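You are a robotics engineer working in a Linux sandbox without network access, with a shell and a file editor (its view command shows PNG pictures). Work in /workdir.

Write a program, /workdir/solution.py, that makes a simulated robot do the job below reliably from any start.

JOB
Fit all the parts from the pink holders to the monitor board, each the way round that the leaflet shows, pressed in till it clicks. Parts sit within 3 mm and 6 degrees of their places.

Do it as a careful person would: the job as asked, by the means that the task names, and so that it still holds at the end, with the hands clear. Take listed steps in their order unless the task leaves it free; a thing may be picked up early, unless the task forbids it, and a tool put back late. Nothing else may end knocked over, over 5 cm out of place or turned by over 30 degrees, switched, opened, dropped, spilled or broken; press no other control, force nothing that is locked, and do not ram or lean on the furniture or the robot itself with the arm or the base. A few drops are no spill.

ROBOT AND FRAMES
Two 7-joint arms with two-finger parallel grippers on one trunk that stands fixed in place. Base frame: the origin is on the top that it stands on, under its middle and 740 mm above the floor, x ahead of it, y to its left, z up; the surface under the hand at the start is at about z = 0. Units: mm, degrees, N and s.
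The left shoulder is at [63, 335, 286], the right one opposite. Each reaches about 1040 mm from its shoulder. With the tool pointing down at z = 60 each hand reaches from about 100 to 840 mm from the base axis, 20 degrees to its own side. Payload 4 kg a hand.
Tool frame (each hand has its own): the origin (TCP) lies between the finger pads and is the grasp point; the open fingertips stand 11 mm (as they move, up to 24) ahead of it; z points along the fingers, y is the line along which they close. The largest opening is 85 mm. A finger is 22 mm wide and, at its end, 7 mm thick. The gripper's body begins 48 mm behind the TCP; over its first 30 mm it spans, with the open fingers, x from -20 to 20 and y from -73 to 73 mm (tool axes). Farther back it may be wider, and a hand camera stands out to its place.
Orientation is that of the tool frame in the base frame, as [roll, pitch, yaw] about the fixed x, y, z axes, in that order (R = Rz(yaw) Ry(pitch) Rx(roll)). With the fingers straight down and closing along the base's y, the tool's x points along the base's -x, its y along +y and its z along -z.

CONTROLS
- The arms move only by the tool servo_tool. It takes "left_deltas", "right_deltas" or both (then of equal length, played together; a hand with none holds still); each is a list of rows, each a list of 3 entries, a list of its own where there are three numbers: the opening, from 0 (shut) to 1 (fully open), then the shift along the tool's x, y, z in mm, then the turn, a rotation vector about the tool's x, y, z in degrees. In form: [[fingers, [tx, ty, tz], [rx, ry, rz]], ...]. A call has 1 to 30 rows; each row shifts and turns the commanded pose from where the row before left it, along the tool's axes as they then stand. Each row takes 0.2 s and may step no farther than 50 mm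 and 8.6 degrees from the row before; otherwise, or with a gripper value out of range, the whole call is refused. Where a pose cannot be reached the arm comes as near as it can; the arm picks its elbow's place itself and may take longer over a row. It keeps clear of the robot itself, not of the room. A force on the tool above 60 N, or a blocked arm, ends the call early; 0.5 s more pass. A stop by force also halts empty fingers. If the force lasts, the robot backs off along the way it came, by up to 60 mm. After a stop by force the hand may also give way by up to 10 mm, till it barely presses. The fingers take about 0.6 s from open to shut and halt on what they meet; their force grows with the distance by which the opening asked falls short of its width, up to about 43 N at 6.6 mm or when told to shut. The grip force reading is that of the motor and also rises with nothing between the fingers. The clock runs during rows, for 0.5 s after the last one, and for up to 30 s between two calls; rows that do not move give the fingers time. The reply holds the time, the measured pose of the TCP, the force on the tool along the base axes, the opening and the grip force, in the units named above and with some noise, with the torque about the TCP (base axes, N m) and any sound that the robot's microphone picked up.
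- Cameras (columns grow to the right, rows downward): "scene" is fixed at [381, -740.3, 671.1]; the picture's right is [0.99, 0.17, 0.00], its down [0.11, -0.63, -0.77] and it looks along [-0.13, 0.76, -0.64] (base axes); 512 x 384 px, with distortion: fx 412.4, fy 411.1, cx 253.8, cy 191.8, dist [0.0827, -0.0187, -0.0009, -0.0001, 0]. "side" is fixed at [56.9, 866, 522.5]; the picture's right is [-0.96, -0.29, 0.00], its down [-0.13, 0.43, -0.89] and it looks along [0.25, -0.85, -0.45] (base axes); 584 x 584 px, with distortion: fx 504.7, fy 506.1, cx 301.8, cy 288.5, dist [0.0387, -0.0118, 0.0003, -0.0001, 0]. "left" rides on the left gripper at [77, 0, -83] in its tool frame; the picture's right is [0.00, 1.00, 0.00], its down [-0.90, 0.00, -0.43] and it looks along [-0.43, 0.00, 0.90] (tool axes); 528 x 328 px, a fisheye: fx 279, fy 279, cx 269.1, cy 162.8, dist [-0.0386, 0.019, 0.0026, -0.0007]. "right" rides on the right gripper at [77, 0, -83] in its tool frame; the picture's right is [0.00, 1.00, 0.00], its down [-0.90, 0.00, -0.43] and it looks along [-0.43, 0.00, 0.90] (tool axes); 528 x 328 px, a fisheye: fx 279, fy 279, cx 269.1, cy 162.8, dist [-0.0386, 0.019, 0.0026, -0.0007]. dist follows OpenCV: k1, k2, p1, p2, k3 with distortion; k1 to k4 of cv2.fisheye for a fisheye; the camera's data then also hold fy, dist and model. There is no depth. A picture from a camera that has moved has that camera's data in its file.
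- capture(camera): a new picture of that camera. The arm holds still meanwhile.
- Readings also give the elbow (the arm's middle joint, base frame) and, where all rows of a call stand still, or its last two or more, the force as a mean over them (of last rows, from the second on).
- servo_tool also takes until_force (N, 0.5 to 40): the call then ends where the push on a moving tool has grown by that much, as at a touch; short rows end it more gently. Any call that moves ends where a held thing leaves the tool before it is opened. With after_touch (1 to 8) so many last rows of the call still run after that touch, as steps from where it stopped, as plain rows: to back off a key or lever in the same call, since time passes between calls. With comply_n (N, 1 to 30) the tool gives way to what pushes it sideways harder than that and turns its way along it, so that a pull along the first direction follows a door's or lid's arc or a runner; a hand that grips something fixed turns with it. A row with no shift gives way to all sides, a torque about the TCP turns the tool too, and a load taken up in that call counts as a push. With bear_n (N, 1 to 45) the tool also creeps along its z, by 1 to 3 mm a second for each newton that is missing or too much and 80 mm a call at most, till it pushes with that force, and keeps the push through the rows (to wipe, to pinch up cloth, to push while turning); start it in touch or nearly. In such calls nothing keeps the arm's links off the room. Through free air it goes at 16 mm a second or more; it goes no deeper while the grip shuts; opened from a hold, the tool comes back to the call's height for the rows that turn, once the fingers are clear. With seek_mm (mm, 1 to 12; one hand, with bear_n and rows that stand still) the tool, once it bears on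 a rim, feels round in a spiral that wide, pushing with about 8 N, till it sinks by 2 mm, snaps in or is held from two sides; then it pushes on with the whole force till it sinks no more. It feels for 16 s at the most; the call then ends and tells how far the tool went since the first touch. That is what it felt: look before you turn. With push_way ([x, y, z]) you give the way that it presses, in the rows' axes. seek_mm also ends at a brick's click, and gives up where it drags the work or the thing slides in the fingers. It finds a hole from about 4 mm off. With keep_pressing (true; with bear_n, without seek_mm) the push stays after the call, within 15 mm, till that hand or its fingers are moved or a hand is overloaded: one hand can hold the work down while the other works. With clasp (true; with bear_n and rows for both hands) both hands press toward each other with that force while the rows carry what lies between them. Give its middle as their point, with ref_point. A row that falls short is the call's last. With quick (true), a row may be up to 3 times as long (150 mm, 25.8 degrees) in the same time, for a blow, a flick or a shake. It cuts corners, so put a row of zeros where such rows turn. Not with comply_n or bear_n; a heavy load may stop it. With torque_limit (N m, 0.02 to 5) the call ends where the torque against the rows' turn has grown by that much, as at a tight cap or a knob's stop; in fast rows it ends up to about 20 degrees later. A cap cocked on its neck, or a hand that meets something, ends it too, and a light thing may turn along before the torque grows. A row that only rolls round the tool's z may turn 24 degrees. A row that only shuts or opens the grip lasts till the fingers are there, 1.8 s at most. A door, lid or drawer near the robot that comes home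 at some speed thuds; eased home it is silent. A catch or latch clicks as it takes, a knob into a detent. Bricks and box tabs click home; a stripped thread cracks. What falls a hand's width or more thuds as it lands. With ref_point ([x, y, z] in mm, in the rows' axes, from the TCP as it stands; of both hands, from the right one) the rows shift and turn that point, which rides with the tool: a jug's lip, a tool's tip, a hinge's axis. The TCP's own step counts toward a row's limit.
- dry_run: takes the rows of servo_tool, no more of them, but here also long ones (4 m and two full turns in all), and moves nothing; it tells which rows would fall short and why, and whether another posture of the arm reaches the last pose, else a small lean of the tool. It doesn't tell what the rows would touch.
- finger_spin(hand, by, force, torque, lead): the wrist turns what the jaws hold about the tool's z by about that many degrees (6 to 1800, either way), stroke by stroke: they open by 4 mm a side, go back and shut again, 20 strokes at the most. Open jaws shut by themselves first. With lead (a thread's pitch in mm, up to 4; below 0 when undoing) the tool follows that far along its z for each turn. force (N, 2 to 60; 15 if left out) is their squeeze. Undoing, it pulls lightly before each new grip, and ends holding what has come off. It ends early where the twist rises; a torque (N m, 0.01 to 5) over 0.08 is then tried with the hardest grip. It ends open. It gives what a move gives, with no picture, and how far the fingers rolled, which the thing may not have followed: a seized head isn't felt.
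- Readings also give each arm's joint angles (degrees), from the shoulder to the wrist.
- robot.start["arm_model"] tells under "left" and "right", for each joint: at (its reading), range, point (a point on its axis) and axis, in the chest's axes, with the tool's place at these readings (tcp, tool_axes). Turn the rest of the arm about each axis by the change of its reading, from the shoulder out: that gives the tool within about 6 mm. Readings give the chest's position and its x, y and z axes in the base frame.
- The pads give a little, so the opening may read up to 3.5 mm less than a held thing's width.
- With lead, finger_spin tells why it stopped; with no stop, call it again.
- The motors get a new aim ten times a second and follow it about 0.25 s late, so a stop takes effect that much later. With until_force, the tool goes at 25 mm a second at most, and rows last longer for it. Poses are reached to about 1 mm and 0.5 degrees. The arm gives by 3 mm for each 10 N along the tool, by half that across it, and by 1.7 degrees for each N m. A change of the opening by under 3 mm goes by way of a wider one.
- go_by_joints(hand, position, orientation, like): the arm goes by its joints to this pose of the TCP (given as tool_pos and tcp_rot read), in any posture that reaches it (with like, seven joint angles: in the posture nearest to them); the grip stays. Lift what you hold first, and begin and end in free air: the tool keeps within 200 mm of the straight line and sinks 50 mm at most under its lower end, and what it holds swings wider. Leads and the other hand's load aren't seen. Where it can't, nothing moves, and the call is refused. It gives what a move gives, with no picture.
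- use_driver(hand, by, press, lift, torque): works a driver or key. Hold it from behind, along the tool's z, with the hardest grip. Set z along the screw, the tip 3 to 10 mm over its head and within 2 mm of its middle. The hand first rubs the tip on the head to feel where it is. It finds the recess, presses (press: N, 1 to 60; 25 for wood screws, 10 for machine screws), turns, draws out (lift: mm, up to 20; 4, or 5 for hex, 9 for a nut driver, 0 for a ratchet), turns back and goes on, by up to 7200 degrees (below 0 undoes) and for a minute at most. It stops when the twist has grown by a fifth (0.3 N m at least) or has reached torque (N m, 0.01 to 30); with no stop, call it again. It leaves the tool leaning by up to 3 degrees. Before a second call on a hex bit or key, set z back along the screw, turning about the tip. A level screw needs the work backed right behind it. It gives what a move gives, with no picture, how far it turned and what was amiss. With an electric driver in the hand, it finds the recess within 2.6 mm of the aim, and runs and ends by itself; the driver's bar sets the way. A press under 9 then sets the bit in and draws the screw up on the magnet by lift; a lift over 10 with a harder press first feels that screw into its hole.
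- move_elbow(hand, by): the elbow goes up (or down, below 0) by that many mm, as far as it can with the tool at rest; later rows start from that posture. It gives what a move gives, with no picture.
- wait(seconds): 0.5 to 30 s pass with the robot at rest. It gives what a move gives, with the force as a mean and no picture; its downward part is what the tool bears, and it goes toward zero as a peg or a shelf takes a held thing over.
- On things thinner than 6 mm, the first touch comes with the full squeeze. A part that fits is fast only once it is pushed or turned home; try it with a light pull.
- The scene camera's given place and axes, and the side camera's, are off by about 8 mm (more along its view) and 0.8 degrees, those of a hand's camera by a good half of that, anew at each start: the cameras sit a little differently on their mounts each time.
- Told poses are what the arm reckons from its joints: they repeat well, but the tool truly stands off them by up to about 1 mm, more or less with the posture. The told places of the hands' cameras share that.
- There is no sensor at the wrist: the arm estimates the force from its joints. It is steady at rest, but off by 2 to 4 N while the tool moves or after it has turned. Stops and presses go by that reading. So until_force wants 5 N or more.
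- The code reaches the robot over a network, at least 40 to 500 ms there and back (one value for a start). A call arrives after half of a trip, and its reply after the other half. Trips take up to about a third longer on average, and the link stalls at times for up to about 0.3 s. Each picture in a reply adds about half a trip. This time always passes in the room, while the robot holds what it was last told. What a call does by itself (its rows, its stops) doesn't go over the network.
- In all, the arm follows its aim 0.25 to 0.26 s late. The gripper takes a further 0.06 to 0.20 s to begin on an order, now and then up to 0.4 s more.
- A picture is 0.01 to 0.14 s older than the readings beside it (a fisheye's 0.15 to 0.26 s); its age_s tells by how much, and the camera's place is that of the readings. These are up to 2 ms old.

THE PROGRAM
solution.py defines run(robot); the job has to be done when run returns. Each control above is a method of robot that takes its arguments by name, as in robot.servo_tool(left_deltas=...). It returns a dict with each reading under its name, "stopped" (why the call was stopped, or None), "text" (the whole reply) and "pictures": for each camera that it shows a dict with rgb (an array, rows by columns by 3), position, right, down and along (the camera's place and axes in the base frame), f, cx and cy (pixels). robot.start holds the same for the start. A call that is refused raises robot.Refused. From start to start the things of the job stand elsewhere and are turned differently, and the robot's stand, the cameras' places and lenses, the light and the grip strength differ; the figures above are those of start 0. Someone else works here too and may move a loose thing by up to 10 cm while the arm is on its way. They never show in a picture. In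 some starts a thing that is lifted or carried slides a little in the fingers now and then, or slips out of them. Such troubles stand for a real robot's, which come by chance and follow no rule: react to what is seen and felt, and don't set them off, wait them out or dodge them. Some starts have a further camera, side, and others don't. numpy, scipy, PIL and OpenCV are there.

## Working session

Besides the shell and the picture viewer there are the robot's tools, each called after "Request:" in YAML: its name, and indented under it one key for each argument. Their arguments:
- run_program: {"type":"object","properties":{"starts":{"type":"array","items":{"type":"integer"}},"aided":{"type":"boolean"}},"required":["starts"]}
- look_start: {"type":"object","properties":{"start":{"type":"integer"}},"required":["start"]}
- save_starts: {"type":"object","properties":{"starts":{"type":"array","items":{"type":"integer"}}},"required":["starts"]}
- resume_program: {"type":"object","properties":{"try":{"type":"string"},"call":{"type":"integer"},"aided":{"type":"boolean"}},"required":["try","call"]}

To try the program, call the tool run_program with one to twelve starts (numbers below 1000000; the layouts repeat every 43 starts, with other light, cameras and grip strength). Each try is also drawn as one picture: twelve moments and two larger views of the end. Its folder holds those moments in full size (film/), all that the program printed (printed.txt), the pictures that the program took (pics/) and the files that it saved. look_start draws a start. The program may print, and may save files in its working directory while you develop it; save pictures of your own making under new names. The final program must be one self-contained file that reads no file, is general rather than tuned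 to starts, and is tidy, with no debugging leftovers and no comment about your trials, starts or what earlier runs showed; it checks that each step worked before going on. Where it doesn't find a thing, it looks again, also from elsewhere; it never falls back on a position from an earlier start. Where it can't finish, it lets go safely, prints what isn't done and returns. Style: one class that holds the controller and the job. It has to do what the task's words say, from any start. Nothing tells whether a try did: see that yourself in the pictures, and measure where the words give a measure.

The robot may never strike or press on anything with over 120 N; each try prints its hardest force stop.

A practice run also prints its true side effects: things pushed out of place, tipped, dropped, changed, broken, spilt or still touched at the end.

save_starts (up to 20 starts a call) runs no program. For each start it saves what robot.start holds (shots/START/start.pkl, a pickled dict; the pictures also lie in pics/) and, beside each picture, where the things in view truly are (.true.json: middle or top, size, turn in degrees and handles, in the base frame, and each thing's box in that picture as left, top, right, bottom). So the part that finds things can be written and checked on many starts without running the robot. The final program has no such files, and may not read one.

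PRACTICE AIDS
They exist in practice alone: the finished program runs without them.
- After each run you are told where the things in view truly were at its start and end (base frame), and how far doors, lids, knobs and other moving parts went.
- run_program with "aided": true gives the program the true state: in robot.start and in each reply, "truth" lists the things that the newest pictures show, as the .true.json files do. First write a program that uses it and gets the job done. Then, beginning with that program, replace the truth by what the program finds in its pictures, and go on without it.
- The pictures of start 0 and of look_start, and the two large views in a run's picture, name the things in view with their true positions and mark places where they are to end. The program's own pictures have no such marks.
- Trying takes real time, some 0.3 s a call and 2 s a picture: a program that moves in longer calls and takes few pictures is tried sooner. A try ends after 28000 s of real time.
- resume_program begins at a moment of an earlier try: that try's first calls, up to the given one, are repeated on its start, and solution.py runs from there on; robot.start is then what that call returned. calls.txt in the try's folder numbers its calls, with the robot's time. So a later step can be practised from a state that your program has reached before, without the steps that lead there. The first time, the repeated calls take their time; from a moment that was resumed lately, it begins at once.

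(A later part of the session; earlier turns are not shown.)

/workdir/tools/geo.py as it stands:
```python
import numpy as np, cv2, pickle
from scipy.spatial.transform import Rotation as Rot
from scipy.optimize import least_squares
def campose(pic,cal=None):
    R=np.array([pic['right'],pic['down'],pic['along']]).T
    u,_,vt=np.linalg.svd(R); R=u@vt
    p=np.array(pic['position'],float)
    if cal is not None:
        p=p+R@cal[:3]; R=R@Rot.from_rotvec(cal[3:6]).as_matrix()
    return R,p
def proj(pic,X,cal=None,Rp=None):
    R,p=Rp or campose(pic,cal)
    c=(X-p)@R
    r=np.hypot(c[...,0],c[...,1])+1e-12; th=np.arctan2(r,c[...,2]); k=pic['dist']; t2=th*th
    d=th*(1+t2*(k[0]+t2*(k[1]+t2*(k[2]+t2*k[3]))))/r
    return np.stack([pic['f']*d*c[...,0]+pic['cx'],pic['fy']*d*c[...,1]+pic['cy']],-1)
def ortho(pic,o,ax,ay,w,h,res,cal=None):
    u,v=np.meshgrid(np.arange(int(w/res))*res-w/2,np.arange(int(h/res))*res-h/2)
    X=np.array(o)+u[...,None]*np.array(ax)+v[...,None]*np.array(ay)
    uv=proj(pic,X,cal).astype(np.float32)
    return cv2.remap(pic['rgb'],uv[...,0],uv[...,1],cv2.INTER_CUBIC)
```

```bash
cd /workdir; cat src/a_models.py src/b_geometry.py src/c_hand.py
```

```text
"""Fits the fourteen parts to the monitor board, in the leaflet's order and the way round it shows.

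The hand cameras are calibrated on the board's sockets. Each part is found by its colours, its pose is
fitted with a solid model, and one grip is planned that suits both where it lies and where it goes.
Lengths are in mm and angles in degrees; a pose is a 4 x 4 matrix.
"""
import itertools
import math
from functools import lru_cache
from types import SimpleNamespace

import cv2
import numpy as np
from scipy import ndimage
from scipy.spatial.transform import Rotation

# Material: colour in full light, darkest shade as a share of it, gloss.
MATERIALS = {
    'table': ((140, 172, 190), 0.4, 0),
    'pink': ((208, 170, 184), 0.3, 0),
    'board': ((35, 70, 45), 0.3, 18),
    'grey': ((150, 155, 162), 0.15, 0),
    'white': ((215, 218, 210), 0.5, 10),
    'silver': ((215, 222, 230), 0.3, 40),
    'black': ((40, 40, 43), 0.15, 12),
    'red': ((205, 35, 32), 0.35, 20),
    'yellow': ((235, 195, 20), 0.4, 15),
    'orange': ((228, 112, 42), 0.35, 12),
    'green': ((55, 165, 68), 0.35, 12),
    'teal': ((12, 88, 66), 0.3, 15),
    'blue': ((30, 72, 200), 0.35, 15),
    'purple': ((88, 36, 140), 0.35, 15),
    'copper': ((235, 140, 80), 0.3, 25),
    'gold': ((215, 190, 95), 0.4, 25),
}
NAMES = list(MATERIALS)


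def box(material, x, y, width, depth, bottom, top):
    return material, (x - width / 2, y - depth / 2, bottom), (x + width / 2, y + depth / 2, top), False


def disc(material, x, y, radius, bottom, top):
    return material, (x - radius, y - radius, bottom), (x + radius, y + radius, top), True


def headers(*pins):
    """The black pin blocks under a module, each given by its middle and its length."""
    return [solid for x, length in pins
            for solid in (box('black', x, 0, length, 5, 0, 7), box('black', x, 0, length + 3, 8, 7, 9))]


def fuse(colour):
    return [box(colour, 0, 0, 19, 4, 7, 17), box(colour, 0, 0, 19, 5.2, 17, 19),
            box('silver', -4.7, 0, 5.2, 1, 0, 7), box('silver', 4.7, 0, 5.2, 1, 0, 7)]


def plug(colour, poles):
    places = (np.arange(poles) - (poles - 1) / 2) * 5
    return ([box(colour, 0, 0, poles * 5 + 3, 12.4, 7, 22.7), box(colour, 0, 0, poles * 5 - 1.5, 6.4, 0, 7)]
            + [disc('silver', x, 0, 1.8, 22.7, 22.9) for x in places]
            + [box('black', x, y, 3, 0.1, 9.5, 13.5) for x in places for y in (-6.25, 6.25)])


# A part's origin lies between the tips of its pins; seated, its axes are the board's.
SHAPES = {
    'card': [box('white', 0, 0, 34, 8, 27, 37), box('board', 0, 0, 32, 1.6, 7, 27),
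             box('red', -11.5, 0, 8, 7.6, 37, 37.2), box('gold', -6, 0, 15, 1.4, 0, 7),
             box('gold', 10.5, 0, 7, 1.4, 0, 7)],
    'display': [box('teal', 0, 0, 80, 36, 9, 10.6), box('black', 0, -1, 71, 25, 10.6, 18.8),
                box('blue', 0, -1, 64, 15, 18.8, 19), box('yellow', 30, 14.8, 10, 5, 10.6, 15.5),
                *headers((-26.5, 13), (29, 8))],
    'controller': [box('purple', 0, 0, 52, 28, 9, 10.6), box('silver', -20, 8.5, 11, 8, 10.6, 17.6),
                   box('black', 0, 0, 8, 8, 10.6, 12), box('white', 20, -9, 5, 5, 10.6, 14),
                   *headers((-12.5, 13), (15, 8))],
    'knob': [disc('silver', 0, 0, 10, 0, 17), disc('black', 0, 0, 3.2, -0.1, 0)],
    'buzzer': [disc('black', 0, 0, 11.5, 7, 20.8), disc('white', 0, 0, 5.5, 20.8, 20.9),
               disc('black', 0, 0, 1.6, 20.9, 21),
               box('silver', -6.5, 0, 1.8, 1.8, 0, 7), box('silver', 6.5, 0, 1.8, 1.8, 0, 7)],
    'clock': [box('red', 0, 0, 34, 38, 9, 10.6), disc('black', 0, 7, 11, 10.6, 13.6),
              disc('silver', 0, 7, 10, 13.6, 16.8), box('black', 0, -11, 10, 7, 10.6, 12.4),
              *headers((-7, 10), (10, 5))],
    'relay': [box('blue', 0, 0, 23, 15.6, 7, 33), box('white', -8, 0, 4.5, 13.6, 33, 33.1),
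              box('copper', -6, 0, 1.2, 6.3, 0, 7), box('copper', 5, 0, 6.3, 1.2, 0, 7)],
    'red fuse': fuse('red'),
    'yellow fuse': fuse('yellow'),
    'orange plug': plug('orange', 2),
    'green plug': plug('green', 4),
    'board': [box('grey', 0, 0, 244, 164, 0, 4), box('board', 0, 0, 230, 150, 14, 15.6),
              box('silver', 6, 44, 14, 14, 15.6, 24.6), disc('silver', 6, 44, 3, 24.6, 37)]
    + [box(*socket, 15.6, 24.6) for socket in (
        ('grey', -60.3, 44, 71, 10), ('grey', 46, 44, 21.1, 8), ('grey', 89.2, 42, 29.7, 10),
        ('grey', -72.25, -4, 43, 10), ('grey', 4.25, 6, 32.4, 6.5), ('grey', 4.25, -22, 32.4, 6.5),
        ('grey', 4.25, -50, 32.4, 6.5), ('grey', 54.7, 0, 19.6, 11.1), ('grey', 54.7, -42, 19.6, 11.1),
        ('red', 93, 0, 21, 7.45), ('yellow', 93, -42, 21, 7.45), ('green', -88, -50, 23.7, 11.4),
        ('orange', -48, -50, 13.6, 11.4))],
    'wide holder': [box('pink', 0, 0, 152, 256, 0, 5)] + [box('pink', *socket, 5, 14) for socket in (
        (0, 95, 75, 14), (-24, 30, 46, 14), (50, 30, 17, 15), (-40, -30, 36, 10), (40, -30, 23, 15),
        (-38, -94, 24, 11), (40, -94, 24, 11))],
    'short holder': [box('pink', 0, 0, 152, 256, 0, 5)] + [box('pink', *socket, 5, 14) for socket in (
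        (-40, 90, 33, 14), (40, 90, 36, 10), (-40, 28, 23, 15), (40, 28, 36, 10), (-40, -30, 24, 11),
        (40, -30, 27, 15))],
}


# ---------------------------------------------------------------- geometry

def pose(shift=(0, 0, 0), turn=(0, 0, 0)):
    matrix = np.eye(4)
    matrix[:3, :3] = Rotation.from_rotvec(turn, degrees=True).as_matrix()
    matrix[:3, 3] = shift
    return matrix


def yawed(angle, shift=(0, 0, 0)):
    return pose(shift, (0, 0, angle))


def apply(matrix, points):
    """Moves points by one pose or by a stack of poses."""
    moved = np.asarray(points) @ np.swapaxes(matrix[..., :3, :3], -1, -2)
    return moved + (matrix[..., None, :3, 3] if np.ndim(points) > 1 else matrix[..., :3, 3])


def inverse(matrix):
    return np.linalg.inv(matrix)


def unit(vectors):
    return vectors / (np.linalg.norm(vectors, axis=-1, keepdims=True) + 1e-12)


def rotation_of(matrix):
    return Rotation.from_matrix(matrix[:3, :3]).as_rotvec(degrees=True)


def angle_between(first, second):
    return float(np.linalg.norm(rotation_of(inverse(first) @ second)))


def sphere(count):
    """Directions spread evenly over the sphere."""
    index = np.arange(count)
    z = 1 - (2 * index + 1) / count
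    return np.c_[np.sqrt(1 - z * z) * np.cos(2.39996 * index), np.sqrt(1 - z * z) * np.sin(2.39996 * index), z]


def spaced(low, high, step, least=1):
    count = max(least, round((high - low) / step))
    return low + (np.arange(count) + 0.5) * (high - low) / count


def body(solids):
    materials, low, high, rounded = zip(*solids)
    low, high = np.array(low, float), np.array(high, float)
    return SimpleNamespace(material=np.array([NAMES.index(name) for name in materials]), low=low, high=high,
                           rounded=np.array(rounded), centre=(low.min(0) + high.max(0)) / 2,
                           size=high.max(0) - low.min(0))


@lru_cache(None)
def model(kind):
    return body(SHAPES[kind])


def cast(shape, origin, rays):
    """Distance along each ray to the shape (inf where it misses) and the face met: 3 * solid + axis."""
    rays = np.where(np.abs(rays) < 1e-7, 1e-7, rays).astype(np.float32)
    origin = np.broadcast_to(origin, rays.shape).astype(np.float32)
    best, face = np.full(len(rays), np.inf, np.float32), np.full(len(rays), -1)
    for index, (low, high, rounded) in enumerate(zip(shape.low, shape.high, shape.rounded)):
        first, second = (np.float32(low) - origin).T / rays.T, (np.float32(high) - origin).T / rays.T
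        near, far = np.minimum(first, second), np.maximum(first, second)
        if rounded:
            offset = origin[:, :2] - np.float32(low + high)[:2] / 2
            flat = (rays[:, :2] ** 2).sum(1)
            middle = -(offset * rays[:, :2]).sum(1) / flat
            inside = ((high[0] - low[0]) / 2) ** 2 - ((offset + middle[:, None] * rays[:, :2]) ** 2).sum(1)
            half = np.where(inside > 0, np.sqrt(np.abs(inside) / flat), -1)
            near[:2], far[:2] = middle - half, middle + half
        entry, leave = near.max(0), far.min(0)
        hit = (entry < leave) & (leave > 0) & (entry < best)
        best[hit], face[hit] = entry[hit], 3 * index + near[:, hit].argmax(0)
    return best, face


def skin(shape, step):
    """Points on the outer surface of a shape, with their normals, areas and materials."""
    rows = []
    for low, high, rounded, material in zip(shape.low, shape.high, shape.rounded, shape.material):
        middle, size = (low + high) / 2, high - low
        for axis, end in itertools.product((2,) if rounded else range(3), (0, 1)):
            spans = [spaced(low[k], high[k], step, 1 + (size[k] > 2)) if k != axis else [(low, high)[end][k]]
                     for k in range(3)]
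            points = list(itertools.product(*spans))
            area = size.prod() / size[axis] / len(points)
            rows += [(*point, *np.eye(3)[axis] * (2 * end - 1), area, material) for point in points
                     if not rounded or math.dist(point[:2], middle[:2]) < size[0] / 2]
        if rounded:
            places = list(itertools.product(spaced(0, 2 * np.pi, 2 * step / size[0], 6), spaced(low[2], high[2], step)))
            for angle, z in places:
                normal = np.array([math.cos(angle), math.sin(angle), 0])
                rows.append((*(middle + normal * size[0] / 2)[:2], z, *normal,
                             np.pi * size[0] * size[2] / len(places), material))
    rows = np.array(rows, np.float32)
    outside = cast(shape, rows[:, :3] + 0.02 * rows[:, 3:6], rows[:, 3:6])[0] > 0.25
    rows = rows[outside & (rows[:, 6] > 0.05 * step ** 2)]
    return SimpleNamespace(points=rows[:, :3], normals=rows[:, 3:6], area=rows[:, 6], material=rows[:, 7].astype(int))


def outline(shape, eye, step):
    """Points on the edges of a shape seen from the eye, hidden ones included, with their directions."""
    rows = []
    for low, high, rounded in zip(shape.low, shape.high, shape.rounded):
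        middle, size = (low + high) / 2, high - low
        if rounded:
            facing = math.atan2(*(eye - middle)[1::-1])
            grazing = math.acos(min(1, size[0] / 2 / math.dist(eye[:2], middle[:2])))
            places = [(angle, z, False) for angle in spaced(0, 2 * np.pi, 2 * step / size[0], 6)
                      for z in (low[2], high[2])]
            places += [(facing + side, z, True) for side in (grazing, -grazing) for z in spaced(low[2], high[2], step)]
            for angle, z, upright in places:
                c, s = math.cos(angle), math.sin(angle)
                rows.append((middle[0] + c * size[0] / 2, middle[1] + s * size[0] / 2, z,
                             *((0, 0, 1) if upright else (-s, c, 0))))
            continue
        for axis in np.flatnonzero(size > 2.5):
            spans = [spaced(low[k] + 0.8, high[k] - 0.8, step) if k == axis else (low[k], high[k]) for k in range(3)]
            rows += [(*point, *np.eye(3)[axis]) for point in itertools.product(*spans)]
    rows = np.array(rows)
    return rows[:, :3], rows[:, 3:]


# ---------------------------------------------------------------- arms and hands

SIDES = {'left': 1, 'right': -1}
LINKS = 420.8, 314.4, 309.5
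JOINT_SIGNS = {'left': np.array([-1, 1, 1, 1, 1, 1, 1]), 'right': np.array([1, 1, -1, 1, -1, 1, -1])}
JOINT_LIMITS = np.array([[-175, 175], [-126, 126], [-175, 175], [2, 145], [-175, 175], [-117, 117], [-175, 175]])
FULL_OPENING = 85
CAMERA = np.array([77, 0, -83])
DOWN = pose(turn=(0, 180, 0))


def shoulder(hand):
    return np.array([60, 332 * SIDES[hand], 285.7])


def tip(opening):
    """How far the fingertips stand ahead of the TCP."""
    return math.sqrt(57.5 ** 2 - (opening / 2 - 5.7) ** 2) - 33


def finger_solids(opening):
    half, end = opening / 2, tip(opening)
    return [box('black', 0, side * (half + inner + thick / 2), width, thick, end - back, end - front)
            for side in (-1, 1) for inner, thick, width, back, front in (
                (0, 7.5, 22, 38, 0), (7.5, 6.5, 15, 38, 5), (0, 30, 36, 58, 36), (-3, 74 - half, 40, 100, 54))]
```

```bash
cd /workdir; cat src/d_vision.py
```

```text
# ---------------------------------------------------------------- pictures

def project(view, points):
    local = (points - view.pose[:3, 3]) @ view.pose[:3, :3]
    radius = np.hypot(local[..., 0], local[..., 1]) + 1e-9
    angle = np.arctan2(radius, local[..., 2])
    bent = angle * np.polyval([*view.dist[::-1], 1], angle * angle)
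    return local[..., :2] * (bent / radius)[..., None] * view.focal + view.centre


def rays_of(view, pixels):
    offset = (pixels - view.centre) / view.focal
    bent = np.linalg.norm(offset, axis=-1, keepdims=True) + 1e-9
    angle = bent
    for _ in range(4):
        angle = bent / np.polyval([*view.dist[::-1], 1], angle * angle)
    return np.concatenate([offset / bent * np.sin(angle), np.cos(angle)], -1) @ view.pose[:3, :3].T


def sample(image, pixels, order=cv2.INTER_LINEAR):
    """The image's values at a 2D array of pixel positions; zero outside."""
    return cv2.remap(image, pixels.astype(np.float32), None, order)


def hidden(view, rays, distance, things):
    """Which rays meet the camera's own fingers or one of the (shape, pose) things before that distance."""
    blocked = np.zeros(len(rays), bool)
    for shape, place in [view.fingers, *things]:
        blocked |= cast(shape, apply(inverse(place), view.pose[:3, 3]), rays @ place[:3, :3])[0] < distance
    return blocked


def colour_bins(rgb):
    """Sorts colours by brightness and by two colour differences, most finely near grey."""
    root = np.sqrt(np.clip(rgb, 0, 290) + 6)
    level = root.mean(-1)
    tint = np.clip(24 + 7.5 * np.arcsinh(np.diff(root) / level[..., None] / 0.15), 0, 47).astype(int)
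    return (level.astype(int) * 48 + tint[..., 0]) * 48 + tint[..., 1]


def colour_density(colours):
    counts = np.bincount(colour_bins(colours).ravel(), minlength=18 * 48 * 48).reshape(18, 48, 48)
    return ndimage.gaussian_filter(counts.astype(np.float32) / counts.sum(), 0.7).ravel()


@lru_cache(None)
def material_density(name):
    colour, darkest, gloss = MATERIALS[name]
    random, count = np.random.default_rng(0), 60000
    lit = np.array(colour) * random.uniform(darkest, 1.25, (count, 1)) * random.normal(1, 0.02 + gloss / 800, (count, 3))
    return colour_density(lit + random.exponential(1, (count, 1)) * gloss + random.normal(0, 2, (count, 3)))


def belief(own, other):
    """From -1 (surely the other density's colour) to 1 (surely its own)."""
    return (own - other) / (own + other + 2e-5)


def table_colour(rgb):
    """The colour of the lit table in a picture, or None where too little of it shows."""
    pixels = rgb[::3, ::3].reshape(-1, 3).astype(float) + 1
    red, blue = pixels[:, 0] / pixels[:, 1], pixels[:, 2] / pixels[:, 1]
    pixels = pixels[(red > 0.62) & (red < 0.92) & (blue > 1.02) & (blue < 1.3) & (pixels[:, 1] > 55)]
    if len(pixels) < 500:
        return None
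    return np.median(pixels / pixels[:, 1:2], 0) * np.percentile(pixels[:, 1], 70)


# ---------------------------------------------------------------- fitting a model's edges

def find_edges(view, shape, place, reach, things=(), step=1.5):
    """Looks across each visible edge of the placed shape, up to reach pixels, for the edge in the picture.

    Gives the edges' points, their offsets in pixels, the offsets' change per mm of shift, and their strengths.
    """
    eye = view.pose[:3, 3]
    local_eye = apply(inverse(place), eye)
    points, along = outline(shape, local_eye, step)
    points, along = apply(place, points), along @ place[:3, :3].T
    pixels = project(view, points)
    tangent = project(view, points + 0.1 * along) - pixels
    across = unit(tangent[:, ::-1] * [1, -1])
    distance = np.linalg.norm(points - eye, axis=1)
    rays = rays_of(view, pixels[:, None] + np.array([-2.2, -0.4, 0.4, 2.2])[:, None] * across[:, None]).reshape(-1, 3)
    face = cast(shape, local_eye, rays @ place[:3, :3])[1].reshape(-1, 4)
    material = np.where(face < 0, -1, shape.material[face // 3])
    keep = cast(shape, local_eye, unit(points - eye) @ place[:3, :3])[0] > distance - 0.08
    crease = (face[:, 1] % 3 != face[:, 2] % 3) & (face[:, 0] == face[:, 1]) & (face[:, 2] == face[:, 3])
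    keep &= (material[:, 1] != material[:, 2]) | crease
    keep &= ~hidden(view, rays, np.repeat(distance, 4) - 2, things).reshape(-1, 4).any(1)
    keep &= np.linalg.norm(tangent, axis=1) * distance > 0.03 * view.focal[0]
    keep &= (pixels > 6).all(1) & (pixels < np.array(view.rgb.shape[1::-1]) - 7).all(1)
    points, pixels, across, material = points[keep], pixels[keep], across[keep], material[keep]
    if not len(points):
        return points, np.zeros(0), points, np.zeros(0)
    steps = np.arange(-reach - 0.75, reach + 0.76, 0.25)
    profile = sample(view.smooth, pixels[:, None] + steps[:, None] * across[:, None], cv2.INTER_CUBIC)
    change = profile[:, 4:] - profile[:, :-4]
    strength = np.linalg.norm(change, axis=2)
    colours = np.sqrt([colour for colour, _, _ in MATERIALS.values()])
    expected = unit(colours[material[:, 2]] - colours[material[:, 1]])
    known = (material[:, 1:3] >= 0).all(1) & (material[:, 1] != material[:, 2])
    known &= (material[:, 1:3] != NAMES.index('silver')).all(1)
    strength *= np.where(known[:, None], np.clip((unit(change) * expected[:, None]).sum(2) + 0.5, 0.1, 1), 1)
    steps, rows = steps[2:-2], np.arange(len(points))
    peaks = (strength[:, 1:-1] >= strength[:, :-2]) & (strength[:, 1:-1] >= strength[:, 2:])
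    best = 1 + (strength[:, 1:-1] * peaks * (1 - 0.5 * (steps[1:-1] / reach) ** 2)).argmax(1)
    before, peak, after = (strength[rows, best + k] for k in (-1, 0, 1))
    offset = steps[best] + 0.125 * np.clip((before - after) / (before - 2 * peak + after - 1e-9), -1, 1)
    slope = np.stack([((project(view, points + 0.1 * axis) - pixels) * across).sum(1) * 10 for axis in np.eye(3)], 1)
    return points, offset, slope, np.clip(peak * peaks[rows, best - 1] / 0.7 - 0.2, 0, 1)


def robust_solve(matrix, wanted, weight, scale, spread, so_far):
    """Least squares that shrugs off rows beyond the scale; so_far + result is held near zero by the spread."""
    result, prior = np.zeros(len(spread)), 1 / np.asarray(spread, float) ** 2
    for _ in range(8):
        weighted = matrix.T * weight / (1 + ((matrix @ result - wanted) / scale) ** 2)
        result = np.linalg.solve(weighted @ matrix + np.diag(prior), weighted @ wanted - prior * so_far)
    return result


def twist_rows(points, slope, pivot):
    """How the offsets change with a shift and with a turn about the pivot."""
    return np.c_[slope, np.radians(np.cross(points - pivot, slope))]


def twisted(place, twist, pivot):
    return pose(pivot + twist[:3], twist[3:6]) @ pose(-pivot) @ place


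def fit_edges(views, shape, place, spread=(5, 5, 5, 10, 10, 10), reaches=(2.5, 2, 1.5), things=(), step=1.5):
    """Refines a pose, and tells what share of the model's edges then lies on edges of the pictures.

    The spread says how far the pose may shift along and turn about the base axes. With several views each
    may be a little out of place, as the arm's true pose depends on its posture.
    """
    spread = np.r_[spread, np.full(3 * len(views), 0.25 if len(views) > 1 else 1e-3)]
    total, share = np.zeros(len(spread)), 0.0
    for reach in reaches:
        pivot, rows, wanted, weight = apply(place, shape.centre), [], [], []
        for index, view in enumerate(views):
            own = slice(6 + 3 * index, 9 + 3 * index)
            points, offset, slope, strength = find_edges(view, shape, pose(total[own]) @ place, reach, things, step)
            rows.append(np.c_[twist_rows(points, slope, pivot), np.zeros((len(points), 3 * len(views)))])
            rows[-1][:, own] = slope
            wanted.append(offset)
            weight.append(strength)
        rows, wanted, weight = np.vstack(rows), np.concatenate(wanted), np.concatenate(weight)
        change = robust_solve(rows, wanted, weight, reach / 3, spread, total)
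        total += change
        place = twisted(place, change, pivot)
        share = (weight * np.exp(-((rows @ change - wanted) / 0.7) ** 2)).sum() / (len(weight) + 10)
    return place, share


# ---------------------------------------------------------------- searching for a part's pose

@lru_cache(None)
def surface(kind, step):
    """A part's surface points, and from which of 300 directions no other bit of the part hides each."""
    shape = model(kind)
    result = skin(shape, step * math.sqrt(np.sort(shape.size)[1:].prod()) / 20)
    result.directions = sphere(300).astype(np.float32)
    rays = result.directions[:, None] + np.zeros_like(result.normals)
    rays += result.normals * np.maximum(0, 0.1 - (rays * result.normals).sum(2, keepdims=True))
    origins = (result.points + 0.05 * result.normals + np.zeros_like(rays)).reshape(-1, 3)
    result.shown = np.isinf(cast(shape, origins, rays.reshape(-1, 3))[0]).reshape(300, -1) * result.area
    return result


def make_patch(view, kind, place, margin, things=()):
    """A square cut from a view, looking straight at a place: for each material, the belief that it shows there."""
    shape, eye = model(kind), view.pose[:3, 3]
    along = unit(place - eye)
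    right = unit(np.cross(view.pose[:3, 1], along))
    axes = np.array([right, np.cross(along, right), along])
    radius = (np.linalg.norm(shape.size) / 2 + margin) / math.dist(place, eye) * view.focal[0]
    half = int(radius) + 8
    u, v = np.meshgrid(*[np.arange(-half, half + 1)] * 2)
    rays = unit(np.dstack([u, v, np.full(u.shape, view.focal[0])]) @ axes)
    pixels = project(view, eye + rays)
    rgb = sample(view.rgb, pixels, cv2.INTER_CUBIC)
    usable = sample(np.ones(view.rgb.shape[:2], np.float32), pixels) > 0.99
    usable &= ~hidden(view, rays.reshape(-1, 3), math.dist(place, eye) - 3, things).reshape(u.shape)
    ring = rgb[usable & (np.hypot(u, v) > radius - margin / 2)]
    ring = np.vstack([ring, [MATERIALS['table'][0]]])
    bins = colour_bins(rgb)
    background = colour_density(ring * np.linspace(0.45, 1.1, 12)[:, None, None])[bins]
    own = {index: material_density(NAMES[index])[bins] for index in set(shape.material)}
    layers = np.zeros((len(NAMES), *u.shape), np.float32)
    for index, density in own.items():
        rival = np.maximum(background, 0.3 * sum(other for key, other in own.items() if key != index))
        layers[index] = np.where(usable, belief(density, rival) - 0.15, 0)
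    lens = np.array([[view.focal[0], 0, half], [0, view.focal[0], half], [0, 0, 1]])
    return SimpleNamespace(eye=eye, lens=lens @ np.c_[axes, -axes @ eye], layers=layers, rays=rays)


def colour_scores(patches, kind, places, step):
    """For each pose, the area in mm^2 over which the model's colours agree with the patches, less that where not."""
    points = surface(kind, step)
    corners = np.c_[points.points, np.ones(len(points.points))].T.astype(np.float32)
    shiny = points.material == NAMES.index('silver')
    score, area = np.zeros(len(places)), np.zeros(len(places))
    for patch in patches:
        size = patch.layers.shape[1]
        toward = unit(np.einsum('ni,nij->nj', patch.eye - apply(places, model(kind).centre), places[:, :3, :3]))
        toward = toward.astype(np.float32)
        weight = np.maximum(0, toward @ points.normals.T) * points.shown[(toward @ points.directions.T).argmax(1)]
        weight[:, shiny] *= np.clip(2 * places[:, 2, :3] @ points.normals[shiny].T, 0.1, 1)
        u, v, depth = np.swapaxes((patch.lens @ places).astype(np.float32), 0, 1) @ corners
        v = np.clip(v / depth, 0, size - 1) + (points.material * size).astype(np.float32)
        values = cv2.remap(patch.layers.reshape(-1, size), u / depth, v, cv2.INTER_LINEAR)
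        score += (weight * values).sum(1)
        area += weight.sum(1)
    return score / len(patches), area / len(patches)


def climb(score, places, pivot, spread, rounds, count=40):
    """Improves each pose by random trials that narrow round the best of them."""
    random = np.random.default_rng(0)
    for width in np.geomspace(1, 0.2, rounds):
        twists = random.normal(size=(len(places) * count, 6)) * spread * width
        twists[::count] = 0
        trials = np.repeat(places, count, 0)
        centres = apply(trials, pivot)
        trials[:, :3, :3] = Rotation.from_rotvec(twists[:, 3:], degrees=True).as_matrix() @ trials[:, :3, :3]
        trials[:, :3, 3] = centres + twists[:, :3] - trials[:, :3, :3] @ pivot
        scores = score(trials).reshape(-1, count)
        places = trials[np.arange(len(places)) * count + scores.argmax(1)]
    return places, scores.max(1)


def distinct(places, scores, count):
    """The best few poses that are turned clearly differently."""
    chosen = []
    for place in places[np.argsort(-scores)]:
        if len(chosen) < count and all(angle_between(place, other) > 25 for other in chosen):
            chosen.append(place)
    return np.array(chosen)


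@lru_cache(None)
def all_turns():
    turns = np.tile(np.eye(4), (130 * 20, 1, 1))
    angles = [(math.atan2(y, x), math.acos(z), spin) for x, y, z in sphere(130) for spin in spaced(0, 2 * np.pi, np.pi / 10)]
    turns[:, :3, :3] = Rotation.from_euler('ZYZ', angles).as_matrix()
    return turns


def colour_centre(patches, kind):
    """The point that lies behind most of the part's colours in all the patches."""
    radius = np.sort(model(kind).size)[1:].mean() / 2
    matrix, wanted = np.zeros((3, 3)), np.zeros(3)
    for patch in patches:
        size = patch.layers.shape[1]
        distance = abs(patch.eye[2] / patch.rays[size // 2, size // 2, 2])
        blurred = cv2.GaussianBlur(np.maximum(patch.layers.max(0), 0), (0, 0), 0.7 * radius / distance * 279)
        ray = patch.rays.reshape(-1, 3)[blurred.argmax()]
        across = np.eye(3) - np.outer(ray, ray)
        matrix, wanted = matrix + across, wanted + across @ patch.eye
    return np.linalg.solve(matrix + np.diag([0, 0, 0.1]), wanted + [0, 0, 1.2])


@lru_cache(None)
def hull(kind):
    return outline(model(kind), np.array([500, 0, 0]), 7)[0]


def search_pose(views, kind, near, floor, things=()):
    """The pose of a part that lies near a place, whichever way up, and a quality of about 0 to 1.

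    Its lowest point is expected between the two heights given as floor.
    """
    shape = model(kind)
    core = (shape.low[0] + shape.high[0]) / 2
    near = colour_centre([make_patch(view, kind, near, 14, things) for view in views], kind)
    patches = [make_patch(view, kind, near, 10, things) for view in views]

    def scorer(step, slack):
        def score(trials):
            lowest = (trials[:, 2, :3] @ hull(kind).T).min(1) + trials[:, 2, 3]
            astray = np.maximum(0, np.maximum(floor[0] - lowest, lowest - floor[1]) - slack)
            return colour_scores(patches, kind, trials, step)[0] / np.sort(shape.size)[1:].prod() - 0.03 * astray
        return score

    coarse, fine = scorer(3.2, 4), scorer(1.2, 1.5)
    places = all_turns().copy()
    places[:, :3, 3] = near - places[:, :3, :3] @ shape.centre
    shifts = np.array([pose(shift) for shift in itertools.product((-6, -3, 0, 3, 6), repeat=3)])
    probes = (shifts[:, None] @ places[np.argsort(-coarse(places))[:8]]).reshape(-1, 4, 4)
    places = shifts[coarse(probes).argmax() // 8] @ places
    places = places[np.argsort(-coarse(places))[:60]]
    places, scores = climb(coarse, places, shape.centre, (2, 2, 2, 7, 7, 7), 6, 30)
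    places, scores = climb(fine, distinct(places, scores, 6), shape.centre, (0.8, 0.8, 0.8, 4, 4, 4), 8)
    flips = [pose(core) @ pose(turn=turn) @ pose(-core) for turn in Rotation.create_group('O').as_rotvec(degrees=True)]
    flips = fit_edges(views, shape, places[scores.argmax()], things=things)[0] @ np.array(flips)
    flips, flip_scores = climb(fine, distinct(flips, fine(flips), 6), shape.centre, (0.8, 0.8, 0.8, 2, 2, 2), 5)
    results = []
    for place in distinct(np.vstack([places, flips]), np.r_[scores, flip_scores], 5):
        place, share = fit_edges(views, shape, place, things=things)
        agreeing, area = colour_scores(patches, kind, place[None], 1.2)
        results.append((fine(place[None])[0] + 0.5 * share, agreeing[0] / area[0], share, place))
    return results
```

```bash
cd /workdir; cat tools/dev.py tools/t_pose.py tools/calrun.py tools/base.py; cat solution.py
```

```text
import sys,glob,pickle,time; sys.path.insert(0,'/workdir/tools')
exec(''.join(open(f).read() for f in sorted(glob.glob('/workdir/src/[a-d]_*.py'))))
np.set_printoptions(precision=2,suppress=True,linewidth=170)
CALS=pickle.load(open('/workdir/tools/cals.pkl','rb'))
KIND={'cell sensing card':'card','display module':'display','purple controller module':'controller','silver knob':'knob','round black buzzer':'buzzer','red clock module':'clock','blue relay':'relay','red blade fuse':'red fuse','yellow blade fuse':'yellow fuse','orange terminal plug':'orange plug','green terminal plug':'green plug'}
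def toolpose(l,h):
    T=np.eye(4); T[:3,:3]=Rotation.from_euler('xyz',l[h+'_tcp_rot'],degrees=True).as_matrix(); T[:3,3]=l[h+'_tool_pos']; return T
def mkview(pic,l,cal,h=None,tc=None):
    T=np.eye(4); u,_,vt=np.linalg.svd(np.array([pic['right'],pic['down'],pic['along']]).T); T[:3,:3]=u@vt; T[:3,3]=pic['position']
    if h is None: h=min(SIDES,key=lambda h:np.linalg.norm(apply(toolpose(l,h),CAMERA)-T[:3,3]))
    t=table_colour(pic['rgb'])
    if t is None: t=tc
    gain=np.float32(np.array(MATERIALS['table'][0])/t); rgb=np.minimum(pic['rgb']*gain,255*gain.min())
    return SimpleNamespace(pose=T@pose(cal[:3],np.degrees(cal[3:])),rgb=rgb,smooth=np.sqrt(cv2.GaussianBlur(rgb,(0,0),0.5)+8),focal=np.array([pic['f'],pic['fy']]),centre=np.array([pic['cx'],pic['cy']]),dist=pic['dist'],fingers=(body(finger_solids(l[h+'_opening'])),toolpose(l,h)),table=t,hand=h)
def overlay(view,shape,place,size=320,half=None,text='',things=(),gain=1.0):
    eye=view.pose[:3,3]; X=apply(place,shape.centre); half=half or np.linalg.norm(shape.size)/2+4
    z=unit(X-eye); x=unit(np.cross(view.pose[:3,1],z)); y=np.cross(z,x); g=(np.arange(size)+.5)/size*2*half-half
    P=X+g[None,:,None]*x+g[:,None,None]*y
    im=np.clip(sample(view.rgb,project(view,P),cv2.INTER_CUBIC)*gain,0,255).astype(np.uint8)
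    le=apply(inverse(place),eye); pts,_=outline(shape,le,half/22); W=apply(place,pts); d=np.linalg.norm(W-eye,axis=1); r=unit(W-eye)
    ok=(cast(shape,le,r@place[:3,:3])[0]>d-.08)&~hidden(view,r,d-2,things)
    Q=eye+r*(np.linalg.norm(X-eye)/(r@z))[:,None]-X
    for q in Q[ok]:
        u,v=int((q@x+half)/2/half*size),int((q@y+half)/2/half*size)
        if 0<=u<size-1 and 0<=v<size-1: im[v:v+2,u:u+2]=(255,0,255)
    cv2.putText(im,text,(3,13),0,.42,(255,255,0),1)
    return im
def sheet(ims,cols,f='/workdir/view/m.png'):
    ims=list(ims)
    while len(ims)%cols: ims.append(ims[0]*0)
    cv2.imwrite(f,np.vstack([np.hstack(ims[i:i+cols]) for i in range(0,len(ims),cols)])[:,:,::-1])
def cases(runs):
    for r in runs:
        s=int(r.split('start')[1]); L=pickle.load(open(f'/workdir/runs/{r}/log.pkl','rb'))
        E=[e for e in L if e[0].startswith('close')]
        for i in range(0,len(E),3):
            t=E[i][2]['target']
            if t['name'] not in KIND: continue
            h='left' if t['centre'][1]>30 else 'right'
            now=[u for e in E[i:i+3] for u in e[2]['truth'] if u['name']==t['name'] and np.linalg.norm(np.array(u['centre'])-t['centre'])<20]
            if not now: continue
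            yield s,KIND[t['name']],now[0],[mkview(e[1],e[2],CALS[s,h],h) for e in E[i:i+3]]
def describe(kind,T):
    return apply(T,model(kind).centre),math.degrees(math.atan2(T[1,0],T[0,0])),math.degrees(math.acos(np.clip(T[2,2],-1,1)))
from dev import *
runs=sys.argv[1].split(','); only=sys.argv[2].split(',') if len(sys.argv)>2 else None
ims=[]; rng=np.random.default_rng(1)
for s,kind,t,views in cases(runs):
    if only and kind not in only: continue
    t0=time.time()
    res=search_pose(views,kind,np.r_[np.array(t['centre'][:2])+rng.normal(0,4,2),12],(0,0) if t['centre'][2]-t['size'][2]/2<1 and t['tilt']<1 else (0,14))
    res.sort(key=lambda r:-r[0]); T=res[0][3]; c,yaw,tilt=describe(kind,T)
    print(s,f'{kind:12s}',(c-t['centre']).round(1),'yaw %4.0f tilt %3.0f/%d'%((yaw-t['yaw']+180)%360-180,tilt,t['tilt']),' | '.join('%.2f %.2f %.2f'%r[:3] for r in res[:4]),'%.1fs'%(time.time()-t0))
    ims+=[overlay(v,model(kind),T,210,text=f'{s} {kind}') for v in views]
sheet(ims,9)
import sys; sys.path.insert(0,'/workdir/tools')
from geo import *
from scipy.ndimage import map_coordinates
P=pickle.load(open('/workdir/tools/cal11.pkl','rb'))[2]
RB=np.array([[0,1,0],[-1,0,0],[0,0,1.]])
def samples():
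    X=[];N=[]
    for i,(x,y,z,w,h) in enumerate(P):
        if i==1: continue
        for (nx,ny) in ((1,0),(-1,0),(0,1),(0,-1)):
            l=h if nx else w
            for t in np.linspace(-.35,.35,max(3,int(l/3))):
                X.append([x+nx*w/2+abs(ny)*t*w,y+ny*h/2+abs(nx)*t*h,z]);N.append([nx,ny,0])
    return np.array(X)@RB.T,np.array(N)@RB.T
def calib(V,B):
    X,N=samples(); X=X+B; cal=np.zeros(6); n_=len(V); dv=np.zeros((n_,3))
    G=[cv2.GaussianBlur(p['rgb'].astype(np.float32).max(2),(0,0),0.6) for p in V]
    for it,rng in enumerate((9,7,5,4,3,2,2,1.5)):
        obs=[]
        for k,(p,g) in enumerate(zip(V,G)):
            uv=proj(p,X+dv[k],cal); T=np.cross(N,[0,0,1.]); t=proj(p,X+dv[k]+T*.1,cal)-uv; n=np.stack([t[:,1],-t[:,0]],1); n/=np.linalg.norm(n,axis=1)[:,None]
            n*=np.sign(((proj(p,X+dv[k]+N*.1,cal)-uv)*n).sum(1))[:,None]
            s=np.arange(-rng,rng+.01,.1); q=uv[:,None]+s[None,:,None]*n[:,None]
            f=lambda q: map_coordinates(g,[q[...,1],q[...,0]],order=3,mode='nearest')
            d=f(q-.5*n[:,None])-f(q+.5*n[:,None]); j=d.argmax(1)
            ok=(d.max(1)>5)&(j>0)&(j<len(s)-1)&(uv[:,0]>8)&(uv[:,0]<520)&(uv[:,1]>8)&(uv[:,1]<320)
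            obs.append((ok,q[np.arange(len(j)),j],n))
        def res(x):
            c=x[:6]; d=x[6:].reshape(-1,3); r=[]
            for k,(p,(ok,q,n)) in enumerate(zip(V,obs)): r.append(((proj(p,X+d[k],c)-q)*n).sum(1)[ok])
            return np.concatenate(r+[d.ravel()*3])
        o=least_squares(res,np.r_[cal,dv.ravel()],loss='cauchy',f_scale=max(.3,rng/6),x_scale='jac',max_nfev=15)
        cal=o.x[:6]; dv=o.x[6:].reshape(-1,3)
    print(len(o.fun),np.median(abs(o.fun)).round(3),cal[:3].round(2),np.degrees(cal[3:]).round(2),dv.round(2).tolist())
    return cal
if __name__=='__main__':
    from truths import truth
    C={}
    for r in ('012_start8','012_start14','009_start11','008_start11','008_start30'):
        L=pickle.load(open(f'/workdir/runs/{r}/log.pkl','rb'))
        B=np.array([t for t in truth(int(r.split('start')[1])) if t['name']=='monitor main board'][0]['centre'])*[1,1,0]
        C[r]=calib([l[1] for l in L if l[0]=='board'],B)
    pickle.dump(C,open('/workdir/tools/cals.pkl','wb'))
import numpy as np, cv2, math, pickle, time, os
from scipy.spatial.transform import Rotation as Rot
np.set_printoptions(precision=2,suppress=True,linewidth=170)
DOWN=np.diag([-1.0,1.0,-1.0])
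def rz(d): return Rot.from_euler('z',d,degrees=True).as_matrix()
def ry(d): return Rot.from_euler('y',d,degrees=True).as_matrix()
def rx(d): return Rot.from_euler('x',d,degrees=True).as_matrix()
CAM=np.array([77,0,-83.]); AX=np.array([-0.43,0,0.903])
SIGN={'left':np.array([-1,1,1,1,1,1,1]),'right':np.array([1,1,-1,1,-1,1,-1])}
LIM=np.array([[-175,175],[-126,126],[-175,175],[2,145],[-175,175],[-117,117],[-175,175]])
def zyz(M): return np.degrees(np.stack([np.arctan2(M[:,1,2],M[:,0,2]),np.arccos(np.clip(M[:,2,2],-1,1)),np.arctan2(M[:,2,1],-M[:,2,0])],1))
def postures(h,p,R):
    S=np.array([60,332*(1 if h=='left' else -1),285.7]); l1,l2,l3=420.8,314.4,309.5
    W=p-R[:,2]*l3; d=np.linalg.norm(W-S)
    if not 150<d<l1+l2-5: return np.zeros((0,7)),np.zeros(0)
    n=(W-S)/d; a=(d*d+l1*l1-l2*l2)/(2*d); r=math.sqrt(l1*l1-a*a)
    up=np.array([0,0,1.])-n*n[2]; up/=np.linalg.norm(up); psi=np.arange(-90,91,5.)
    E=S+a*n+r*(np.cos(np.radians(psi))[:,None]*up+np.sin(np.radians(psi))[:,None]*np.cross(n,up))
    u=(E-S)/l1; f=(W-E)/l2; y=np.cross(u,f); y/=np.linalg.norm(y,axis=1)[:,None]
    R3=np.stack([np.cross(y,u),y,u],2); R4=np.stack([np.cross(y,f),y,f],2)
    q=np.c_[zyz(R3),np.degrees(np.arccos((u*f).sum(1))),zyz(R4.transpose(0,2,1)@R@np.diag([-1,-1,1.]))]
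    q2=q.copy(); q2[:,[4,6]]+=180; q2[:,5]*=-1
    q3=q.copy(); q3[:,[0,2]]+=180; q3[:,1]*=-1
    q4=q2.copy(); q4[:,[0,2]]+=180; q4[:,1]*=-1
    q=(np.vstack([q,q2,q3,q4])*SIGN[h]+180)%360-180
    m=np.minimum(q-LIM[:,0],LIM[:,1]-q).min(1)
    cost=np.tile(psi,4)**2/900+np.maximum(0,25-m)**2/60+(q[:,0]/120)**2+(q[:,2]/120)**2+(q[:,4]/120)**2
    ok=m>3; o=np.argsort(cost[ok])
    return q[ok][o],cost[ok][o]
class Ctl:
    def __init__(s,robot):
        s.r=robot; s.last=robot.start; s.grip={'left':1.0,'right':1.0}; s.log=[]; s.cmd={h:s.pose(h) for h in s.grip}
    def pose(s,h):
        return np.array(s.last[h+'_tool_pos'],float), Rot.from_euler('xyz',s.last[h+'_tcp_rot'],degrees=True).as_matrix()
    def rows(s,h,p,R,g,step=45,turn=8):
        p0,R0=s.cmd[h]; p=np.array(p,float)
        rv=Rot.from_matrix(R0.T@R).as_rotvec(degrees=True)
        n=max(1,math.ceil(np.linalg.norm(p-p0)/step),math.ceil(np.linalg.norm(rv)/turn))
        out=[]; Rc=R0
        for i in range(n):
            out.append([g,(Rc.T@(p-p0)/n).tolist(),(rv/n).tolist()])
            Rc=Rc@Rot.from_rotvec(rv/n,degrees=True).as_matrix()
        return out
    def servo(s,h,rows,**kw):
        s.last=s.r.servo_tool(**{h+'_deltas':rows},**kw)
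        p,R=s.cmd[h]
        for g,t,r in rows: p=p+R@t; R=R@Rot.from_rotvec(r,degrees=True).as_matrix()
        s.cmd[h]=(p,R)
        if s.last['stopped'] or kw or np.linalg.norm(p-s.pose(h)[0])>4: s.cmd[h]=s.pose(h)
        return s.last
    def move(s,h,p,R=None,g=None,step=45,turn=8,**kw):
        if R is None: R=s.cmd[h][1]
        if g is not None: s.grip[h]=g
        rows=s.rows(h,p,R,s.grip[h],step,turn)
        if not kw: rows+=[[s.grip[h],[0,0,0],[0,0,0]]]*2
        for i in range(0,len(rows),30):
            s.servo(h,rows[i:i+30],**kw)
            if s.last['stopped']: print('STOP',s.last['stopped']); break
        return s.last
    def fingers(s,h,g):
        s.grip[h]=g; return s.servo(h,[[g,[0,0,0],[0,0,0]]]*3)
    def go(s,h,p,R):
        p=np.array(p,float); q,c=postures(h,p,R)
        if not len(q): print('no posture',h,p); return False
        t=s.last['t']; q0=np.array(s.last[h+'_joint angles'])
        try: s.last=s.r.go_by_joints(hand=h,position=p.tolist(),orientation=Rot.from_matrix(R).as_euler('xyz',degrees=True).tolist(),like=q[0].tolist())
        except s.r.Refused as e: print('REFUSED',h,p,q[0],e); return False
        print('go',h,p,'dq',np.abs(q[0]-q0).max().round(),'dt',round(s.last['t']-t,1),'err',(s.pose(h)[0]-p),'q',q[0].round(),(np.array(s.last[h+'_joint angles'])-q[0]).round(),s.last['stopped'])
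        s.cmd[h]=(p,R); return True
    def snap(s,h,name):
        s.last=s.r.wait(seconds=0.5)
        r=s.r.capture(camera=h)
        pic=r['pictures'][h]
        s.log.append((name,pic,{k:v for k,v in s.last.items() if k!='pictures'}|{'truth':r.get('truth')}))
        return pic
    def save(s): pickle.dump(s.log,open('log.pkl','wb'))
    def show(s,h,tag=''):
        l=s.last; print(tag,l['t'],l[h+'_tool_pos'],l[h+'_tcp_rot'],'F',l[h+'_ft_force'],'open',l[h+'_opening'],l[h+'_grasp_force'],l['stopped'],{k:v for k,v in l.items() if not k.startswith(('left','right','chest')) and k not in('t','text','stopped','truth','pictures')})
_out=open('out.txt','w')
_print=print
def print(*a): _print(*a,file=_out,flush=True)
def tip(w): return 11+math.sqrt(57.5**2-(w/2-5.7)**2)-44
import numpy as np, cv2, math, pickle, time, os
from scipy.spatial.transform import Rotation as Rot
np.set_printoptions(precision=2,suppress=True,linewidth=170)
DOWN=np.diag([-1.0,1.0,-1.0])
def rz(d): return Rot.from_euler('z',d,degrees=True).as_matrix()
def ry(d): return Rot.from_euler('y',d,degrees=True).as_matrix()
def rx(d): return Rot.from_euler('x',d,degrees=True).as_matrix()
CAM=np.array([77,0,-83.]); AX=np.array([-0.43,0,0.903])
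SIGN={'left':np.array([-1,1,1,1,1,1,1]),'right':np.array([1,1,-1,1,-1,1,-1])}
LIM=np.array([[-175,175],[-126,126],[-175,175],[2,145],[-175,175],[-117,117],[-175,175]])
def zyz(M): return np.degrees(np.stack([np.arctan2(M[:,1,2],M[:,0,2]),np.arccos(np.clip(M[:,2,2],-1,1)),np.arctan2(M[:,2,1],-M[:,2,0])],1))
def postures(h,p,R):
    S=np.array([60,332*(1 if h=='left' else -1),285.7]); l1,l2,l3=420.8,314.4,309.5
    W=p-R[:,2]*l3; d=np.linalg.norm(W-S)
    if not 150<d<l1+l2-5: return np.zeros((0,7)),np.zeros(0)
    n=(W-S)/d; a=(d*d+l1*l1-l2*l2)/(2*d); r=math.sqrt(l1*l1-a*a)
    up=np.array([0,0,1.])-n*n[2]; up/=np.linalg.norm(up); psi=np.arange(-90,91,5.)
    E=S+a*n+r*(np.cos(np.radians(psi))[:,None]*up+np.sin(np.radians(psi))[:,None]*np.cross(n,up))
    u=(E-S)/l1; f=(W-E)/l2; y=np.cross(u,f); y/=np.linalg.norm(y,axis=1)[:,None]
    R3=np.stack([np.cross(y,u),y,u],2); R4=np.stack([np.cross(y,f),y,f],2)
    q=np.c_[zyz(R3),np.degrees(np.arccos((u*f).sum(1))),zyz(R4.transpose(0,2,1)@R@np.diag([-1,-1,1.]))]
    q2=q.copy(); q2[:,[4,6]]+=180; q2[:,5]*=-1
    q3=q.copy(); q3[:,[0,2]]+=180; q3[:,1]*=-1
    q4=q2.copy(); q4[:,[0,2]]+=180; q4[:,1]*=-1
    q=(np.vstack([q,q2,q3,q4])*SIGN[h]+180)%360-180
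    m=np.minimum(q-LIM[:,0],LIM[:,1]-q).min(1)
    cost=np.tile(psi,4)**2/900+np.maximum(0,25-m)**2/60+(q[:,0]/120)**2+(q[:,2]/120)**2+(q[:,4]/120)**2
    ok=m>3; o=np.argsort(cost[ok])
    return q[ok][o],cost[ok][o]
class Ctl:
    def __init__(s,robot):
        s.r=robot; s.last=robot.start; s.grip={'left':1.0,'right':1.0}; s.log=[]; s.cmd={h:s.pose(h) for h in s.grip}
    def pose(s,h):
        return np.array(s.last[h+'_tool_pos'],float), Rot.from_euler('xyz',s.last[h+'_tcp_rot'],degrees=True).as_matrix()
    def rows(s,h,p,R,g,step=45,turn=8):
        p0,R0=s.cmd[h]; p=np.array(p,float)
        rv=Rot.from_matrix(R0.T@R).as_rotvec(degrees=True)
        n=max(1,math.ceil(np.linalg.norm(p-p0)/step),math.ceil(np.linalg.norm(rv)/turn))
        out=[]; Rc=R0
        for i in range(n):
            out.append([g,(Rc.T@(p-p0)/n).tolist(),(rv/n).tolist()])
            Rc=Rc@Rot.from_rotvec(rv/n,degrees=True).as_matrix()
        return out
    def servo(s,h,rows,**kw):
        s.last=s.r.servo_tool(**{h+'_deltas':rows},**kw)
        p,R=s.cmd[h]
        for g,t,r in rows: p=p+R@t; R=R@Rot.from_rotvec(r,degrees=True).as_matrix()
        s.cmd[h]=(p,R)
        if s.last['stopped'] or kw or np.linalg.norm(p-s.pose(h)[0])>4: s.cmd[h]=s.pose(h)
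        return s.last
    def move(s,h,p,R=None,g=None,step=45,turn=8,**kw):
        if R is None: R=s.cmd[h][1]
        if g is not None: s.grip[h]=g
        rows=s.rows(h,p,R,s.grip[h],step,turn)
        if not kw: rows+=[[s.grip[h],[0,0,0],[0,0,0]]]*2
        for i in range(0,len(rows),30):
            s.servo(h,rows[i:i+30],**kw)
            if s.last['stopped']: print('STOP',s.last['stopped']); break
        return s.last
    def fingers(s,h,g):
        s.grip[h]=g; return s.servo(h,[[g,[0,0,0],[0,0,0]]]*3)
    def go(s,h,p,R):
        p=np.array(p,float); q,c=postures(h,p,R)
        if not len(q): print('no posture',h,p); return False
        t=s.last['t']; q0=np.array(s.last[h+'_joint angles'])
        try: s.last=s.r.go_by_joints(hand=h,position=p.tolist(),orientation=Rot.from_matrix(R).as_euler('xyz',degrees=True).tolist(),like=q[0].tolist())
        except s.r.Refused as e: print('REFUSED',h,p,q[0],e); return False
        print('go',h,p,'dq',np.abs(q[0]-q0).max().round(),'dt',round(s.last['t']-t,1),'err',(s.pose(h)[0]-p),'q',q[0].round(),(np.array(s.last[h+'_joint angles'])-q[0]).round(),s.last['stopped'])
        s.cmd[h]=(p,R); return True
    def snap(s,h,name):
        s.last=s.r.wait(seconds=0.5)
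        r=s.r.capture(camera=h)
        pic=r['pictures'][h]
        s.log.append((name,pic,{k:v for k,v in s.last.items() if k!='pictures'}|{'truth':r.get('truth')}))
        return pic
    def save(s): pickle.dump(s.log,open('log.pkl','wb'))
    def show(s,h,tag=''):
        l=s.last; print(tag,l['t'],l[h+'_tool_pos'],l[h+'_tcp_rot'],'F',l[h+'_ft_force'],'open',l[h+'_opening'],l[h+'_grasp_force'],l['stopped'],{k:v for k,v in l.items() if not k.startswith(('left','right','chest')) and k not in('t','text','stopped','truth','pictures')})
_out=open('out.txt','w')
_print=print
def print(*a): _print(*a,file=_out,flush=True)
def tip(w): return 11+math.sqrt(57.5**2-(w/2-5.7)**2)-44
def run(robot):
    c=Ctl(robot); T={}
    def note(tr):
        for t in tr or []:
            if 'tilt' in t: T[(t['name'],tuple(np.round(np.array(t['centre'])/8)))]=t
    note(robot.start['truth'])
    def snap(h,name):
        c.snap(h,name); note(c.log[-1][2]['truth'])
    side={'left':1,'right':-1}
    park={h:([250,430*s,300],rz(-90*s)@DOWN) for h,s in side.items()}
    for h in park: c.go(h,*park[h])
    for h,s in side.items():
        for x,y,z,yaw in ((230,400,260,-90),(450,390,300,-90),(380,230,240,-90),(220,170,240,-90),(330,40,240,-90)):
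            c.go(h,[x,y*s+30,z],rz(yaw*s)@DOWN); snap(h,'survey')
        B=np.array([t for t in T.values() if 'main board' in t['name']][0]['centre'])
        for yaw,pitch,d in ((-90,0,230),(-170,10,190),(-20,-20,200),(-90,-25,185)):
            R=rz(yaw*s)@ry(-pitch)@DOWN
            c.go(h,B-R@(CAM+AX*d),R); snap(h,'board')
        c.move(h,c.cmd[h][0]+[0,0,100]); c.go(h,*park[h])
    parts=[t for t in T.values() if not t['name'].startswith('monitor') and 'holder' not in t['name']]
    for h,s in side.items():
        for t in sorted(parts,key=lambda t:t['centre'][0]):
            P=np.array(t['centre'])
            if (P[1]>30)!=(h=='left'): continue
            best=None
            for yaw in range(0,360,15):
                R=rz(yaw)@DOWN; x,y=R[:,0],R[:,1]
                ps=[np.r_[P[:2],0]+x*a+y*b+[0,0,175]-R@CAM for a,b in ((20,-105),(100,0),(20,105))]
                cost=sum(min(list(postures(h,p,R)[1])+[99]) for p in ps)+abs((yaw+90*s+180)%360-180)/90
                for p in ps:
                    for q in (p+x*90,p+y*70,p-y*70):
                        cost+=max(0,q[0]-B[0]-195)*(abs(q[1]-B[1])<310 or q[1]-B[1]<-450)+max(0,q[0]-690)+max(0,110-np.hypot(*q[:2]))+max(0,90-np.hypot(q[0]-60,abs(q[1])-332))
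                if best is None or cost<best[0]: best=(cost,R,ps)
            print(t['name'],best[0])
            if best[0]>40: continue
            _,R,ps=best
            if not c.go(h,ps[0]+[0,0,110],R): continue
            for p in ps:
                c.move(h,p,R); snap(h,'close '+t['name']); c.log[-1][2]['target']=t
            c.move(h,ps[-1]+[0,0,110],R)
        c.go(h,*park[h])
    c.log.append(('all',None,list(T.values())))
    c.save()
```

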